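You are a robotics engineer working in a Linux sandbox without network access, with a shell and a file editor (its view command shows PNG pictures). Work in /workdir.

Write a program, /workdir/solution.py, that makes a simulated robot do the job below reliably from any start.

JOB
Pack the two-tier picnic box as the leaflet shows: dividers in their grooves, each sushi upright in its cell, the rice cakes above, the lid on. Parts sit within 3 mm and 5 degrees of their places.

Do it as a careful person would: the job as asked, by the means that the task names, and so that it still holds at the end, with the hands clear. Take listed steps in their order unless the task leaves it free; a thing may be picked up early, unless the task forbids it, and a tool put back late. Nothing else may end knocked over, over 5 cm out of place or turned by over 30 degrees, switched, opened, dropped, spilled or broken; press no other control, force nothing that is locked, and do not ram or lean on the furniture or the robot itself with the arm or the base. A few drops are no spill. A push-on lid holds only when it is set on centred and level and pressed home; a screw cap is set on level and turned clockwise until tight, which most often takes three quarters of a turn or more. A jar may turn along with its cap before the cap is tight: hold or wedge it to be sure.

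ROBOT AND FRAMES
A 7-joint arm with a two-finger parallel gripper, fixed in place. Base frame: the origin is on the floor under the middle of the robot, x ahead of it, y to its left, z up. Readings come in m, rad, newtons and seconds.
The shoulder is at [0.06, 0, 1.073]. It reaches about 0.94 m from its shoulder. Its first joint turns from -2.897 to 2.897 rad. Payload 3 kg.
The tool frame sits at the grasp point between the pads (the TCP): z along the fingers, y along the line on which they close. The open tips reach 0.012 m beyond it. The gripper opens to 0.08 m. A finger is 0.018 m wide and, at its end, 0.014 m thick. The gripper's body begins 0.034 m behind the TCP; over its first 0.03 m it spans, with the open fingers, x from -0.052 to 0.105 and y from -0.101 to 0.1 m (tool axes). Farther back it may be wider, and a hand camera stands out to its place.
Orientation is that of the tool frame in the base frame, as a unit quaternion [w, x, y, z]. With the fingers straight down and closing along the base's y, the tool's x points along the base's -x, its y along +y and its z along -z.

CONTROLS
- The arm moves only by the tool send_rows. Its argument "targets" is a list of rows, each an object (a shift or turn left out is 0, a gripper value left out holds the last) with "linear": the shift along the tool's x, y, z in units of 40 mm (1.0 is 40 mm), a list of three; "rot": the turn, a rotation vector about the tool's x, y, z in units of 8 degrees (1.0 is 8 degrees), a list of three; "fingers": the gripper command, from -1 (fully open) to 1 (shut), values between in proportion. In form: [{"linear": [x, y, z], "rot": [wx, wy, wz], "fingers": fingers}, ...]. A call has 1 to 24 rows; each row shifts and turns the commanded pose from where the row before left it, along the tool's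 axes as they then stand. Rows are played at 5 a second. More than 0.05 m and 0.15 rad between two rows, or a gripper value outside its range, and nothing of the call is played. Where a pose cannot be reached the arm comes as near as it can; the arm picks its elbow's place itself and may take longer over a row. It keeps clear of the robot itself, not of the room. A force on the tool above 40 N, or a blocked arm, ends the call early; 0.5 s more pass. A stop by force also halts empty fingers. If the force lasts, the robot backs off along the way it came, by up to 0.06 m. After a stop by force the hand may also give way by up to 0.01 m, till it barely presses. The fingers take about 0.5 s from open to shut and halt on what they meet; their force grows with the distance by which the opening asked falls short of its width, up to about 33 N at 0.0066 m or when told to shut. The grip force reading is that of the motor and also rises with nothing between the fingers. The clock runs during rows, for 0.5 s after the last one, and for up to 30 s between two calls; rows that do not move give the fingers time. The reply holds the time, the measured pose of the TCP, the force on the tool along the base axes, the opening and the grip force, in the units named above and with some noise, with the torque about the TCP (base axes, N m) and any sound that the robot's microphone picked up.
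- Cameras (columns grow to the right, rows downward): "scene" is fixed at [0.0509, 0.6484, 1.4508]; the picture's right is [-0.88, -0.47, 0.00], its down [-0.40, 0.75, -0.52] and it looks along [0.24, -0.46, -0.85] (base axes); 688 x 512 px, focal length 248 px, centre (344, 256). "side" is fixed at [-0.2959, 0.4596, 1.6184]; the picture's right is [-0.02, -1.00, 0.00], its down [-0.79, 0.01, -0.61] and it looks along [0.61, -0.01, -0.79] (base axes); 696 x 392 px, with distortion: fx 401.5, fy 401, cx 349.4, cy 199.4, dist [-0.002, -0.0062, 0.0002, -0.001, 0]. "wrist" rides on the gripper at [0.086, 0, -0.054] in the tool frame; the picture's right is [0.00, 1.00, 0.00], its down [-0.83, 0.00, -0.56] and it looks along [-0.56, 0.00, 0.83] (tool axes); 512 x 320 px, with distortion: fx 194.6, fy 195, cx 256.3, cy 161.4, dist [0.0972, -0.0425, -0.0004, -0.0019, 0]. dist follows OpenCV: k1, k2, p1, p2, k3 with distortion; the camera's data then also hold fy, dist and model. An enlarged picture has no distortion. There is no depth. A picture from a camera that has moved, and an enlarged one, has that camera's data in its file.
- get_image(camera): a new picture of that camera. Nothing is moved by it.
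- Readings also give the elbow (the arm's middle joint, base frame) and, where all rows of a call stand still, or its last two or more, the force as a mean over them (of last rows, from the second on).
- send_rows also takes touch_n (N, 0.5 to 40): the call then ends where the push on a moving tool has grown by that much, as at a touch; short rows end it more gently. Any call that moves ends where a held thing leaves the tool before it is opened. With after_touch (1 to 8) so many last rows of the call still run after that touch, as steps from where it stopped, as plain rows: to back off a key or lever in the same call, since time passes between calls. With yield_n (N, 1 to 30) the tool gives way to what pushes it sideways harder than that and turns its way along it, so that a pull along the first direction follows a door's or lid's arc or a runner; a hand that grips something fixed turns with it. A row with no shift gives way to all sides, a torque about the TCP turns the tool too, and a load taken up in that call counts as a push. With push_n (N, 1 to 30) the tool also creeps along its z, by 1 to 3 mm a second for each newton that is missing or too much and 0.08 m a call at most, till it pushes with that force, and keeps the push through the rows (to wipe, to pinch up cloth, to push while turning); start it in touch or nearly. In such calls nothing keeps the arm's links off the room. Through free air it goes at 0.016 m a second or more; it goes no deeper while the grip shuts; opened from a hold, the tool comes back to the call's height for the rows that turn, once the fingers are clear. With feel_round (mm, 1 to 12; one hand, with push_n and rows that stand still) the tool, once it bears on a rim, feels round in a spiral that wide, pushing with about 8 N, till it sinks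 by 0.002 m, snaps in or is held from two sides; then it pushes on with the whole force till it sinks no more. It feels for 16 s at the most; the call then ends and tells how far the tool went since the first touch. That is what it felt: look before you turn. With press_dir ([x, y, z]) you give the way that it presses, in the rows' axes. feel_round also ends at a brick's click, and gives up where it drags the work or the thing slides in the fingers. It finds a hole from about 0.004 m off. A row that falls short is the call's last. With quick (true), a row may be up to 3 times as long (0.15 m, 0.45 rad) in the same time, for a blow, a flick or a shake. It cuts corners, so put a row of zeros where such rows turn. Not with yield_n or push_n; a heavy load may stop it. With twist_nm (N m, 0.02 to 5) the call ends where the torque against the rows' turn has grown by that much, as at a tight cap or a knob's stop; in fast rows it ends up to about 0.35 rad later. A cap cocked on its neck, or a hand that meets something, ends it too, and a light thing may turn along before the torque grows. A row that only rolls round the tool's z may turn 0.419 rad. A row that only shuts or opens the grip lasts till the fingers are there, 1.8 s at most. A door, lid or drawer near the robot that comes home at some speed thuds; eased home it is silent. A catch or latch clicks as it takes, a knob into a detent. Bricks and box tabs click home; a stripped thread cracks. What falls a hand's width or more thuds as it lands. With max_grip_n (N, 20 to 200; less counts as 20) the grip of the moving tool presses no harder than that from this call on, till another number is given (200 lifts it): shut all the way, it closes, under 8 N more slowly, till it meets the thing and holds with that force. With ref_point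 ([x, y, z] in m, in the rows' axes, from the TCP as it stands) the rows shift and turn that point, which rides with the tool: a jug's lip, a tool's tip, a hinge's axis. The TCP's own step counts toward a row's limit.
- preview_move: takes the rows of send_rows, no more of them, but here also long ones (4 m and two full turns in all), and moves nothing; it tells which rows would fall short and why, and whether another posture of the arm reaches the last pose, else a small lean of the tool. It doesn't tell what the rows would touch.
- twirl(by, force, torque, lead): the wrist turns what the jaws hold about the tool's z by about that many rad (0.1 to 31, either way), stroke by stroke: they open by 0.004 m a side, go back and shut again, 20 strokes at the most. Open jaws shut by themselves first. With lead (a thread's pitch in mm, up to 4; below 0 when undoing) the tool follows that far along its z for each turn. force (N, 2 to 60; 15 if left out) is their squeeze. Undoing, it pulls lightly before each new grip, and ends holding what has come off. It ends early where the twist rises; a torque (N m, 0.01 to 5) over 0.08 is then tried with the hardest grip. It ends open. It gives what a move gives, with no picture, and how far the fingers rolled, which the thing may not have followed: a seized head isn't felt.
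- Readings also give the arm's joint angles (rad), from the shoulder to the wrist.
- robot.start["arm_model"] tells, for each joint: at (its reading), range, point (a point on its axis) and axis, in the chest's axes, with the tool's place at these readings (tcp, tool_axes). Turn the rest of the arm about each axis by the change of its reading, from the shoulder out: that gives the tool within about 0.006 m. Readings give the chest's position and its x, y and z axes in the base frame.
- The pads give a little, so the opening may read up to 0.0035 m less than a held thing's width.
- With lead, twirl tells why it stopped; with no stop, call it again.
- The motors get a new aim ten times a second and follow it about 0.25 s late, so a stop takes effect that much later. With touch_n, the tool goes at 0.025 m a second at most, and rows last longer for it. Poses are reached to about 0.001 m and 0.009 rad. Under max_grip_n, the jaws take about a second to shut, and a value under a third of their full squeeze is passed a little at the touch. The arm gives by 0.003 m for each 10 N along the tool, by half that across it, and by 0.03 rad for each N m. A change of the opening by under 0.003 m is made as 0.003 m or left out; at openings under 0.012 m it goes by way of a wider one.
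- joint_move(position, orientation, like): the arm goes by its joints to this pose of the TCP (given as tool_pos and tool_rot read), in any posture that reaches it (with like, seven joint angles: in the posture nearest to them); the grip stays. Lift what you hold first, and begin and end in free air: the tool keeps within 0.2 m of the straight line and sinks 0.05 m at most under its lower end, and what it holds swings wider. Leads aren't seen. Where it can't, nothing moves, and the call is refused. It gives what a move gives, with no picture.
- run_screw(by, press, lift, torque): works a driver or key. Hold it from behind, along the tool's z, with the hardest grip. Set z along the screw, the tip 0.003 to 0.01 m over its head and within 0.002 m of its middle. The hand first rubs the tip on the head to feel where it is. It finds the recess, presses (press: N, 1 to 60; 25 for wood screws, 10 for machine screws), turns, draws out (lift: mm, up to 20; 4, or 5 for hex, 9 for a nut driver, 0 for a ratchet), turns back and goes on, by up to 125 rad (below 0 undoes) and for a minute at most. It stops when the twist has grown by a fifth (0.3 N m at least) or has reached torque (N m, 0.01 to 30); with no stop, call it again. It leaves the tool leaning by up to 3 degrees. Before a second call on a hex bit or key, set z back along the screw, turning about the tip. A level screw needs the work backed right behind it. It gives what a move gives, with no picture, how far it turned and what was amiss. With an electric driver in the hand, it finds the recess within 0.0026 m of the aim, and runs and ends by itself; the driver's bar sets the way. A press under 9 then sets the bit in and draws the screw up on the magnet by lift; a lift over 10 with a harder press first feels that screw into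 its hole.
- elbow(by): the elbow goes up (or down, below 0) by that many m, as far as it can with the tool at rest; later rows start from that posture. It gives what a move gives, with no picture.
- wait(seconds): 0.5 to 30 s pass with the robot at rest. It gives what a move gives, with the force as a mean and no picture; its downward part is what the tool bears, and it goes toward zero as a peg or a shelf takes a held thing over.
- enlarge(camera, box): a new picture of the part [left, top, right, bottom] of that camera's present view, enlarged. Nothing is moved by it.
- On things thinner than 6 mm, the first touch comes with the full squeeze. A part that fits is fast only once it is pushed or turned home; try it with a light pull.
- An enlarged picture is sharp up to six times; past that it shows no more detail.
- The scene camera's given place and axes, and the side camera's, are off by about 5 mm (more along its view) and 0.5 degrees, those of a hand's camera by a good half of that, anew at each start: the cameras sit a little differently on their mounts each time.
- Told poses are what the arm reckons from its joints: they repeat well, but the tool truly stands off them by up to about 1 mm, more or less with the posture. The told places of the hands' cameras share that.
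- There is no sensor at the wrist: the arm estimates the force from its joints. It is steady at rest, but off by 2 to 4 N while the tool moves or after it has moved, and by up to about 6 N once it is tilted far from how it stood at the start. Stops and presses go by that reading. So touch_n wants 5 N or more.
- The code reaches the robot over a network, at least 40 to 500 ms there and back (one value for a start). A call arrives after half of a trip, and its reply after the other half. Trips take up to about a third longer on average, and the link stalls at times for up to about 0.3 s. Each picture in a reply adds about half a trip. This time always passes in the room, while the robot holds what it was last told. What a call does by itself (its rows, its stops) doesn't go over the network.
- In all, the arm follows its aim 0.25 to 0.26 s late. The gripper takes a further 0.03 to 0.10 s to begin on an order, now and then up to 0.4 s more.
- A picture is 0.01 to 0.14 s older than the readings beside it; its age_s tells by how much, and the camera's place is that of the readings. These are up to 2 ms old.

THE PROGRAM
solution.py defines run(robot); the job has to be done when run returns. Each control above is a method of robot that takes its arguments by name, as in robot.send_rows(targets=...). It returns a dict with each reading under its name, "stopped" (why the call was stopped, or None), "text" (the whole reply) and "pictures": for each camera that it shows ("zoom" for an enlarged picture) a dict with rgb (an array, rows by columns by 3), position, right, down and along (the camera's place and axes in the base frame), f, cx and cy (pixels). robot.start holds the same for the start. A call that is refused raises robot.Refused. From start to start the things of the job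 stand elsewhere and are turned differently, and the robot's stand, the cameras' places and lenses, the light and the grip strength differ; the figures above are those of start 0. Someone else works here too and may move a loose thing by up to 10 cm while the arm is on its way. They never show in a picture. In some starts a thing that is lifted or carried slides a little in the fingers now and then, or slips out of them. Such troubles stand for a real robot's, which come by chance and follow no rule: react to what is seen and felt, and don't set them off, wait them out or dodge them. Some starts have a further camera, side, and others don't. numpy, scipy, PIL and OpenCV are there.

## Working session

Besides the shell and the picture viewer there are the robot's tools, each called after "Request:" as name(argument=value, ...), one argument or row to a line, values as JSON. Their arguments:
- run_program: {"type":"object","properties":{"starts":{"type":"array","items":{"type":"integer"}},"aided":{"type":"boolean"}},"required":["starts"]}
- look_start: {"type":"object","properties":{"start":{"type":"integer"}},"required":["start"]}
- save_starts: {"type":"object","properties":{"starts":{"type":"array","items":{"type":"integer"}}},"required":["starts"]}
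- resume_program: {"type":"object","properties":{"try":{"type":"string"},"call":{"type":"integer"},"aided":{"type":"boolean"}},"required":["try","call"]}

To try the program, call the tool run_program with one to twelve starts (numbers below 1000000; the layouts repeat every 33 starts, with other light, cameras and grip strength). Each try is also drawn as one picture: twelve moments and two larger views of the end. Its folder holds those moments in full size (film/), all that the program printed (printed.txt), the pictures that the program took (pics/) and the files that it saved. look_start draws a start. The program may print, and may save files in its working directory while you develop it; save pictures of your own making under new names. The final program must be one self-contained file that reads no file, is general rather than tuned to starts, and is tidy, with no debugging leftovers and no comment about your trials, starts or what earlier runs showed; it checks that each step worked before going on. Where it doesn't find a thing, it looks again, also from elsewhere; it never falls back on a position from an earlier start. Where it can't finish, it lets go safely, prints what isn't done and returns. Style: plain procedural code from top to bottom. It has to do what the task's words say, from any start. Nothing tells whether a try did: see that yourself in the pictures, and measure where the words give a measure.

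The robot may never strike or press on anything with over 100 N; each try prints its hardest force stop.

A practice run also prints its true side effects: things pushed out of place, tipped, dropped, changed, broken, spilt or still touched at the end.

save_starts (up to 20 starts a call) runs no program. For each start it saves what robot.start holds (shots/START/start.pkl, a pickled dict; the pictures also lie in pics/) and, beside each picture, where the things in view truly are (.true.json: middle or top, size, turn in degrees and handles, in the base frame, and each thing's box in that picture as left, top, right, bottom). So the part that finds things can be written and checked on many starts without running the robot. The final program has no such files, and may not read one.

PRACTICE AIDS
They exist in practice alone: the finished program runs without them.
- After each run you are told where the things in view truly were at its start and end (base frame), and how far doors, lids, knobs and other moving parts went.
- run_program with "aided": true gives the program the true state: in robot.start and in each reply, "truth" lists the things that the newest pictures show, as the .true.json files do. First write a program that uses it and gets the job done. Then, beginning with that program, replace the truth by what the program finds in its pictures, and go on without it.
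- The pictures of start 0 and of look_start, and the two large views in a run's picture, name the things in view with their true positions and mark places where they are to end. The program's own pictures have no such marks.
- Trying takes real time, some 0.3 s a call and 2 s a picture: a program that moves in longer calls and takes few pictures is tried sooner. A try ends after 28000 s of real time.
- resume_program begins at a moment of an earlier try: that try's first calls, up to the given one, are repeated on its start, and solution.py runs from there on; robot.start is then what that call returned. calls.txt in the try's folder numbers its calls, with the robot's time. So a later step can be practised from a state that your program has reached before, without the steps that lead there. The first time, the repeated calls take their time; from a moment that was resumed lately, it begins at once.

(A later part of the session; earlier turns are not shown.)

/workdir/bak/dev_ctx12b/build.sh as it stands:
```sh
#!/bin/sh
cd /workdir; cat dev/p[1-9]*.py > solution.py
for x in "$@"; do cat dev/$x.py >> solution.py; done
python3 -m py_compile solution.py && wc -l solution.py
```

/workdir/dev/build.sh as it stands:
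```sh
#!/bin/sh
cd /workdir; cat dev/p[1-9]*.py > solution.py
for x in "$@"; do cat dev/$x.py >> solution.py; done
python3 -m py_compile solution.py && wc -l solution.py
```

Request:
resume_program(
  try="054_start1001",
  call=634,
  aided=true,
)

```text
start 1001: the program ran to its end; ended at 1057 s after 22 calls; force stops 0; side effects: none; picture: runs/058_start1001/film.png
truly, at the start (base frame, m): lower tier middle [0.619, 0.477, 0.767], turned -45.0 degrees; upper tier middle [0.818, 0.341, 0.765], turned -42.0 degrees; picnic box lid middle [0.47, 0.676, 0.754], turned -40.0 degrees; long notched divider middle [0.533, 0.392, 0.756], turned -45.0 degrees; long notched divider middle [0.513, 0.372, 0.756], turned -45.0 degrees; short notched divider middle [0.494, 0.352, 0.756], turned -45.0 degrees; short notched divider middle [0.474, 0.332, 0.756], turned -45.0 degrees; plain divider middle [0.454, 0.312, 0.756], turned -45.0 degrees; salmon sushi middle [0.144, 0.755, 0.754], turned 171.0 degrees; salmon sushi middle [0.334, 0.805, 0.754], turned 9.0 degrees; tuna sushi middle [0.129, 0.669, 0.754], turned -156.0 degrees; tuna sushi middle [0.231, 0.494, 0.754], turned -133.0 degrees; egg sushi middle [0.258, 0.679, 0.764], turned 99.0 degrees; egg sushi middle [0.417, 0.465, 0.764], turned -146.0 degrees; cucumber roll middle [0.284, 0.559, 0.763], turned 29.0 degrees; cucumber roll middle [0.269, 0.78, 0.753], turned 116.0 degrees
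truly, at the end (base frame, m): lower tier middle [0.62, 0.478, 0.767], turned -45.0 degrees; upper tier middle [0.62, 0.479, 0.814], turned -45.0 degrees; picnic box lid middle [0.47, 0.676, 0.754], turned -40.0 degrees; long notched divider middle [0.602, 0.46, 0.762], turned -45.0 degrees; long notched divider middle [0.638, 0.497, 0.762], turned -45.0 degrees; short notched divider middle [0.641, 0.457, 0.762], turned -135.0 degrees; short notched divider middle [0.599, 0.5, 0.762], turned -135.0 degrees; plain divider middle [0.621, 0.479, 0.809], turned -135.0 degrees; salmon sushi middle [0.614, 0.557, 0.764], turned 74.0 degrees; salmon sushi middle [0.625, 0.398, 0.764], turned -152.0 degrees; tuna sushi middle [0.698, 0.472, 0.764], turned 163.0 degrees; tuna sushi middle [0.54, 0.484, 0.764], turned 179.0 degrees; egg sushi middle [0.583, 0.441, 0.764], turned -26.0 degrees; egg sushi middle [0.657, 0.514, 0.764], turned -134.0 degrees; cucumber roll middle [0.578, 0.52, 0.763], turned -56.0 degrees; cucumber roll middle [0.662, 0.435, 0.763], turned 47.0 degrees
tier [-0.6  1.1  0.4] 0.97
pink off 0.6 z 2.2 share 0.53 [3.1 1.2 3.9 0.9 0.8 0.4 3.8 0.6]
pink off 0.7 z 2.6 share 0.57 [0.8 0.7 3.2 1.1 1.1 0.9 2.4 0.6]
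green off 0.3 z 1.7 share 0.60 [2.8 0.5 0.5 0.7 0.2 3.1 0.4 3. ]
green off 1.2 z 2.3 share 0.62 [0.9 3.6 1.2 1.6 1.7 1.1 1.1 0.8]
```

Request:
resume_program(
  try="053_start28",
  call=626,
  aided=true,
)

```text
start 28: the program ran to its end; ended at 925 s after 22 calls; force stops 0; side effects: none; picture: runs/059_start28/film.png
truly, at the start (base frame, m): lower tier middle [0.548, 0.406, 0.767], turned -45.0 degrees; upper tier middle [0.729, 0.287, 0.765], turned 45.0 degrees; picnic box lid middle [0.294, 0.721, 0.754], turned -45.0 degrees; long notched divider middle [0.469, 0.314, 0.756], turned -44.0 degrees; long notched divider middle [0.443, 0.301, 0.756], turned -45.0 degrees; short notched divider middle [0.423, 0.281, 0.756], turned -45.0 degrees; short notched divider middle [0.403, 0.262, 0.756], turned -45.0 degrees; plain divider middle [0.383, 0.242, 0.756], turned -45.0 degrees; salmon sushi middle [0.175, 0.462, 0.764], turned 33.0 degrees; salmon sushi middle [0.118, 0.642, 0.754], turned 103.0 degrees; tuna sushi middle [0.304, 0.329, 0.764], turned 53.0 degrees; tuna sushi middle [0.471, 0.624, 0.754], turned 119.0 degrees; egg sushi middle [0.26, 0.48, 0.764], turned -55.0 degrees; egg sushi middle [0.43, 0.523, 0.754], turned 136.0 degrees; cucumber roll middle [0.509, 0.563, 0.753], turned 24.0 degrees; cucumber roll middle [0.361, 0.55, 0.753], turned -37.0 degrees
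truly, at the end (base frame, m): lower tier middle [0.548, 0.406, 0.767], turned -45.0 degrees; upper tier middle [0.549, 0.407, 0.814], turned 135.0 degrees; picnic box lid middle [0.294, 0.721, 0.754], turned -45.0 degrees; long notched divider middle [0.531, 0.388, 0.762], turned -45.0 degrees; long notched divider middle [0.567, 0.425, 0.762], turned -45.0 degrees; short notched divider middle [0.57, 0.385, 0.762], turned 45.0 degrees; short notched divider middle [0.527, 0.427, 0.762], turned 45.0 degrees; plain divider middle [0.549, 0.407, 0.809], turned 45.0 degrees; salmon sushi middle [0.543, 0.486, 0.764], turned -108.0 degrees; salmon sushi middle [0.553, 0.327, 0.764], turned -70.0 degrees; tuna sushi middle [0.469, 0.412, 0.764], turned 80.0 degrees; tuna sushi middle [0.627, 0.401, 0.764], turned 94.0 degrees; egg sushi middle [0.585, 0.443, 0.764], turned -20.0 degrees; egg sushi middle [0.511, 0.369, 0.764], turned 123.0 degrees; cucumber roll middle [0.59, 0.364, 0.763], turned 11.0 degrees; cucumber roll middle [0.506, 0.448, 0.763], turned -107.0 degrees
tier [ 1.  -0.  -0.7] 1.0
pink off 1.2 z 1.9 share 0.58 [3.7 1.2 4.4 4.2 1.3 1.2 1.1 1.1]
pink off 0.5 z 2.1 share 0.62 [0.4 1.  0.4 0.8 0.5 2.8 0.4 2.6]
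green off 0.9 z 1.2 share 0.64 [1.1 2.1 3.3 0.7 2.  1.1 2.2 0.9]
green off 0.8 z 2.1 share 0.63 [0.7 2.8 0.9 0.6 0.5 0.9 0.7 1.4]
```

```bash
cd /workdir && sh dev/build.sh && cmp solution.py bak/solution_final.py && cmp solution.py runs/054_start1031/solution.py && cmp solution.py runs/053_start20/solution.py && echo identical; python3 dev/lint.py; grep -n -i "truth\|open(\|pickle\|imwrite\|debug\|start [0-9]\|trial\|run [0-9]" solution.py; tail -12 solution.py; for d in runs/053_* runs/054_*; do echo "$d: $(tr '\n' ' ' < $d/printed.txt)"; done; grep -n "is not in the fingers" -B14 solution.py | sed -n 1,60p
```

```text
2483 solution.py
identical
unused ['run']
dups []
tier_edges unused {'eye'} undefined set() shadows set()
match_end unused {'eye'} undefined set() shadows set()
now never read []
            raise Stuck('no headway is made')


def run(robot):
    now.packed, now.outline, now.held = {}, None, None
    try:
        begin(robot)
        work()
    except Stuck as reason:
        print(f'Stopped: {reason}. Not done: {", ".join(step[0] for step in open_steps())}.')
        give_up()
    rise(0.08)
runs/053_start20: 
runs/053_start21: 
runs/053_start22: 
runs/053_start23: Trying again: the fingers meet something beside the plum piece. 
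runs/053_start24: 
runs/053_start25: 
runs/053_start26: 
runs/053_start27: 
runs/053_start28: 
runs/053_start29: 
runs/053_start30: 
runs/053_start31: Trying again: the tuna piece is not where it was. Trying again: the tuna piece is not where it was. 
runs/054_start1001: Trying again: the tuna piece is not where it was. Trying again: the tuna piece is not where it was. 
runs/054_start1004: 
runs/054_start1007: 
runs/054_start1010: Trying again: the salmon piece is not where it was. Trying again: the salmon piece is not where it was. 
runs/054_start1013: Trying again: the arm does not get to its pose. Trying again: the lid piece is not where it was. 
runs/054_start1016: Trying again: the tuna piece is not where it was. Trying again: the tuna piece is not where it was. 
runs/054_start1019: 
runs/054_start1022: Trying again: the egg piece is not where it was. Trying again: the egg piece is not where it was. 
runs/054_start1025: Trying again: the tuna piece is not where it was. Trying again: the upper piece is not in the fingers. Trying again: the lid piece is not in the fingers. 
runs/054_start1028: 
runs/054_start1031: 
runs/054_start32: 
1783-
1784-def backed(tool, distance):
1785-    return nudged(tool, [0, 0, -distance, 0, 0, 0])
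1786-
1787-
1788-def rise(height):
1789-    follow([within_reach(tool) for tool in line(now.tool, raised(now.tool, height), 0.015)])
1790-
1791-
1792-def drop_held():
1793-    """Note that the held thing has left the fingers."""
1794-    thing, now.held = now.held, None
1795-    relocate(thing, pose([*(now.tool @ inverse(now.grip))[:2, 3], now.table], thing.place[:3, :3]))
1796-    thing.astray = True
1797:    raise Trouble(f'the {thing.kind} piece is not in the fingers')
```

View /workdir/runs/054_start1025/film.png

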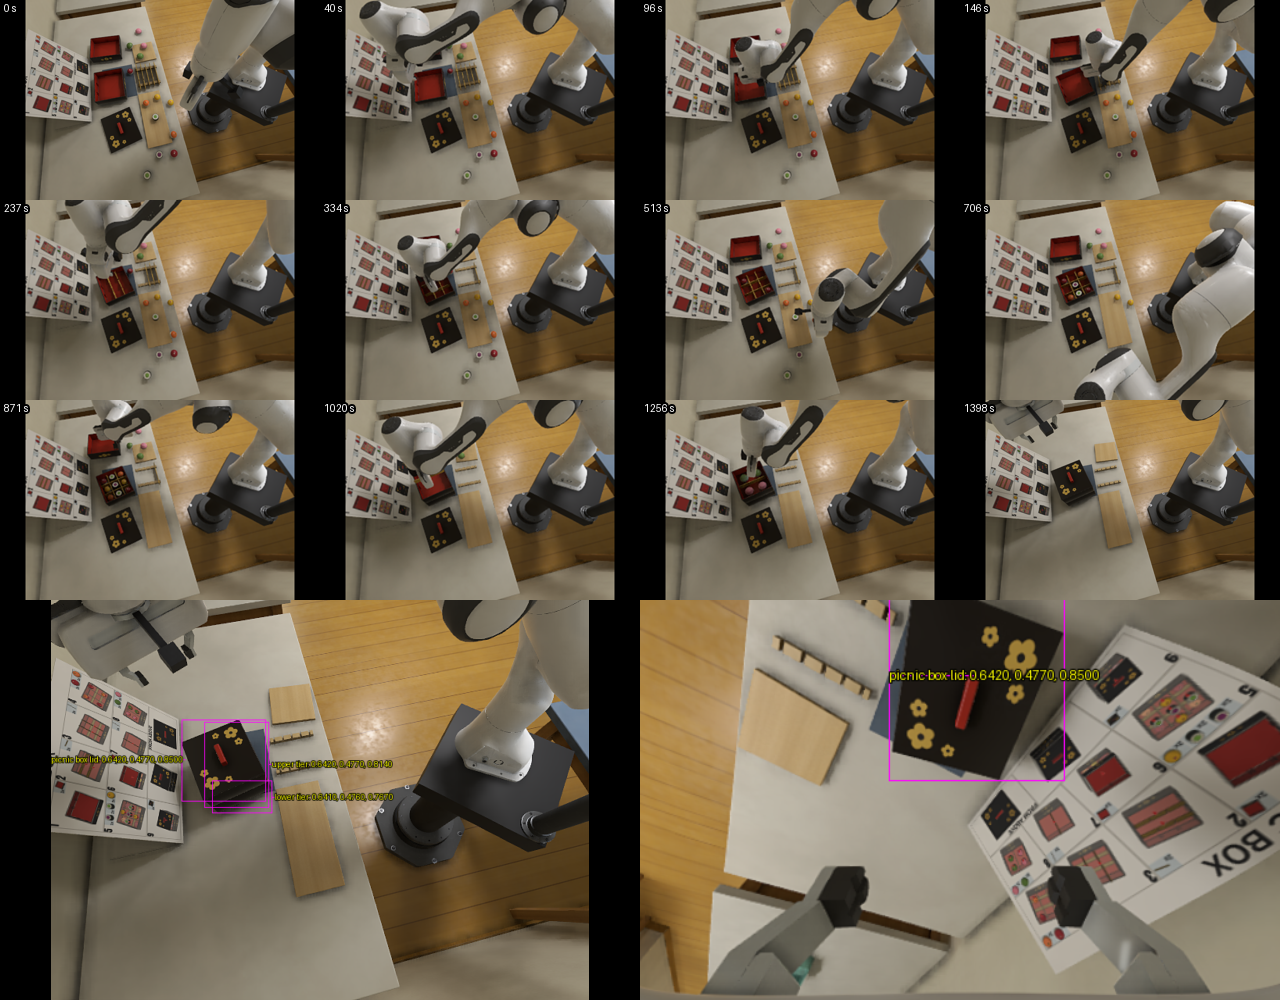

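View /workdir/tmp/c054.png

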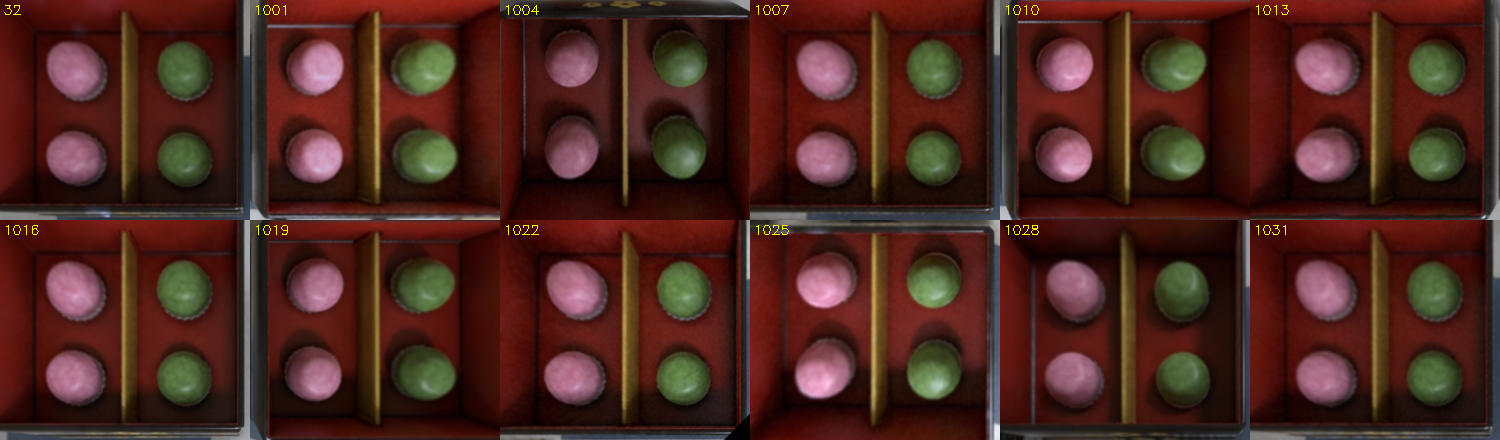

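```bash
cd /workdir && python3 - <<'E'
import glob,json,cv2,numpy as np
run='054_start1025'
calls=[l.split() for l in open(f'runs/{run}/calls.txt')]
pc=[c for c in calls if c[3] in('enlarge','get_image')]
files=sorted((f for f in glob.glob(f'runs/{run}/pics/*.png') if not f.split('/')[-1].startswith('000')),key=lambda f:int(f.split('/')[-1].split('_')[0]))
def sheet(sel,name):
    ims=[]
    for c,f in sel:
        im=cv2.resize(cv2.imread(f),(300,188)); j=json.load(open(f[:-3]+'json'))
        cv2.putText(im,f"{c[0]} {c[1]}s z{j['position'][2]:.3f}",(3,14),0,0.45,(0,255,255),1); ims.append(im)
    while len(ims)%5: ims.append(ims[0]*0)
    cv2.imwrite(name,np.vstack([np.hstack(ims[i:i+5]) for i in range(0,len(ims),5)]))
Z=list(zip(pc,files))
sheet(Z[-25:],'tmp/a.png')
sheet([z for z in Z if 845<float(z[0][1])<1000][:25],'tmp/b.png')
E
```

```text
(no output)
```

View /workdir/tmp/a.png

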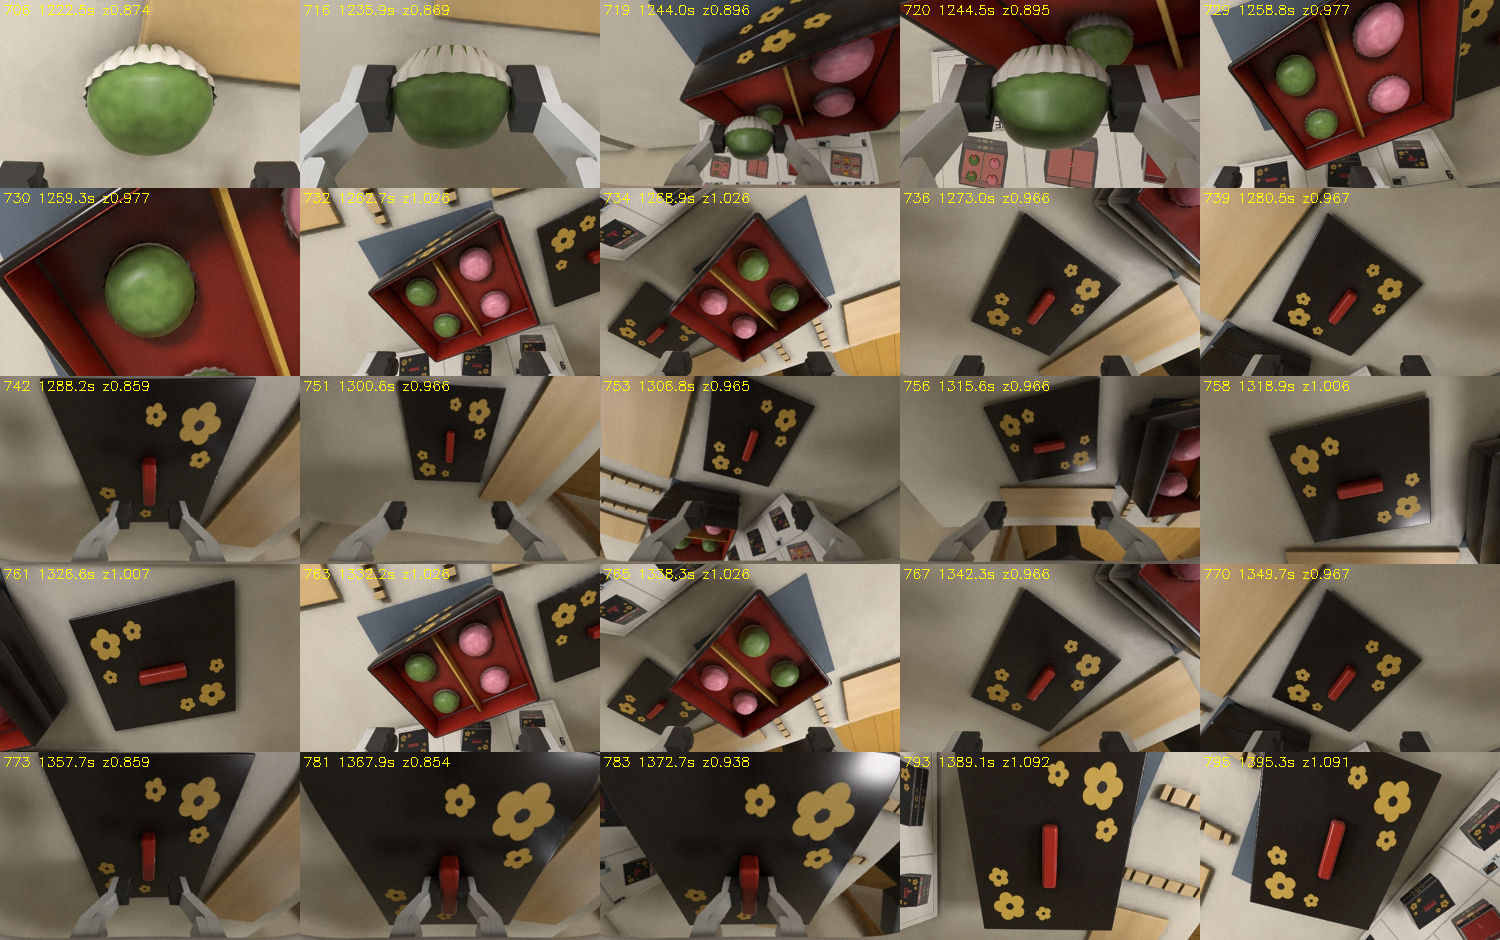

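View /workdir/tmp/b.png

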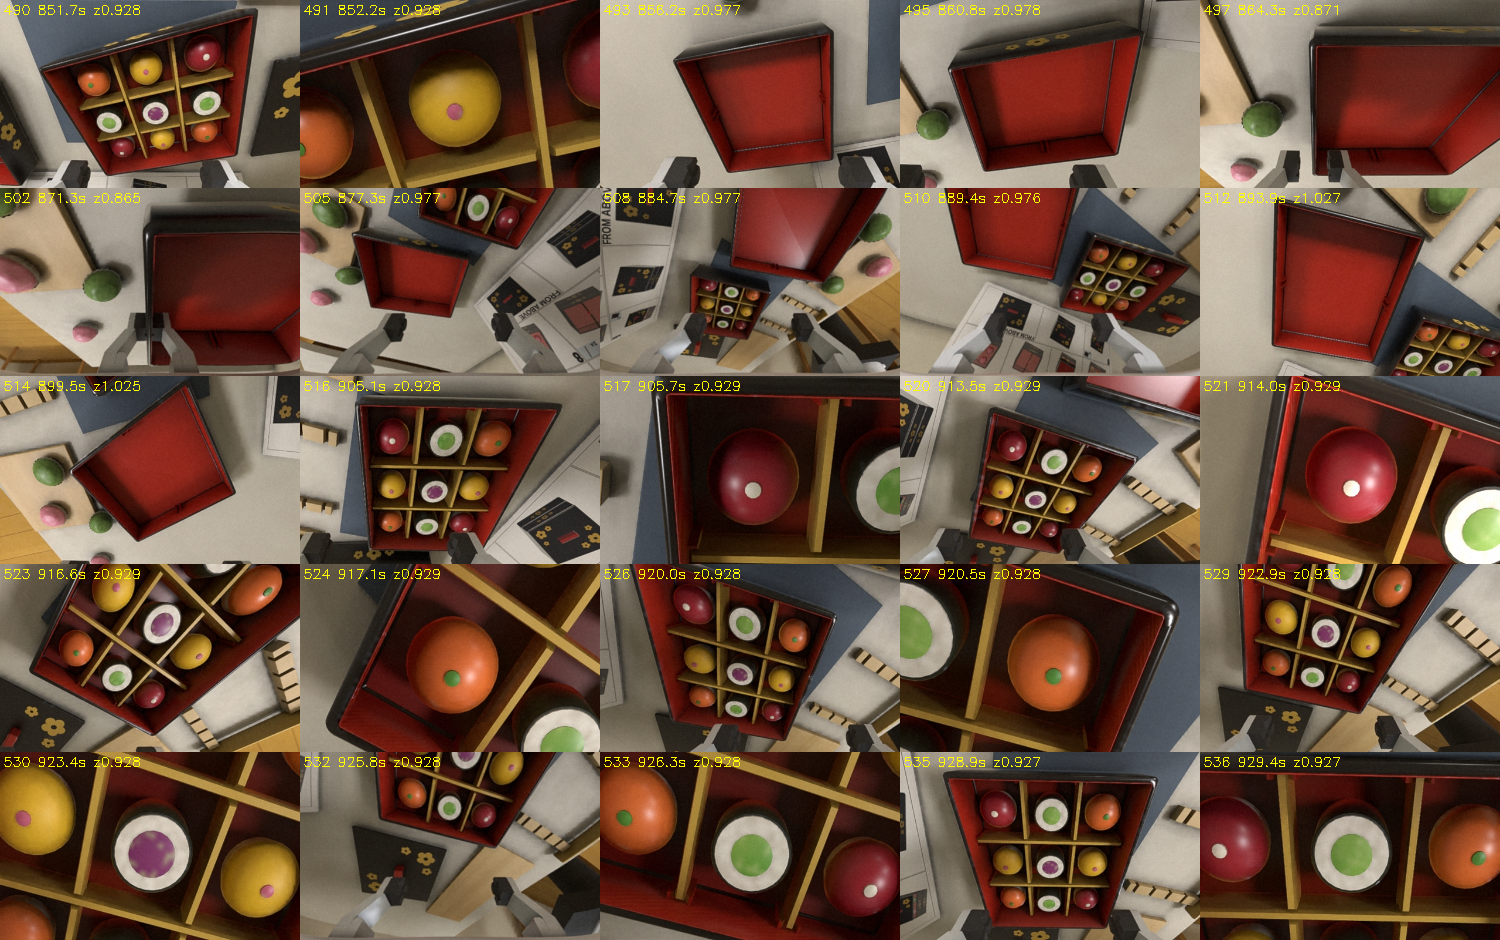

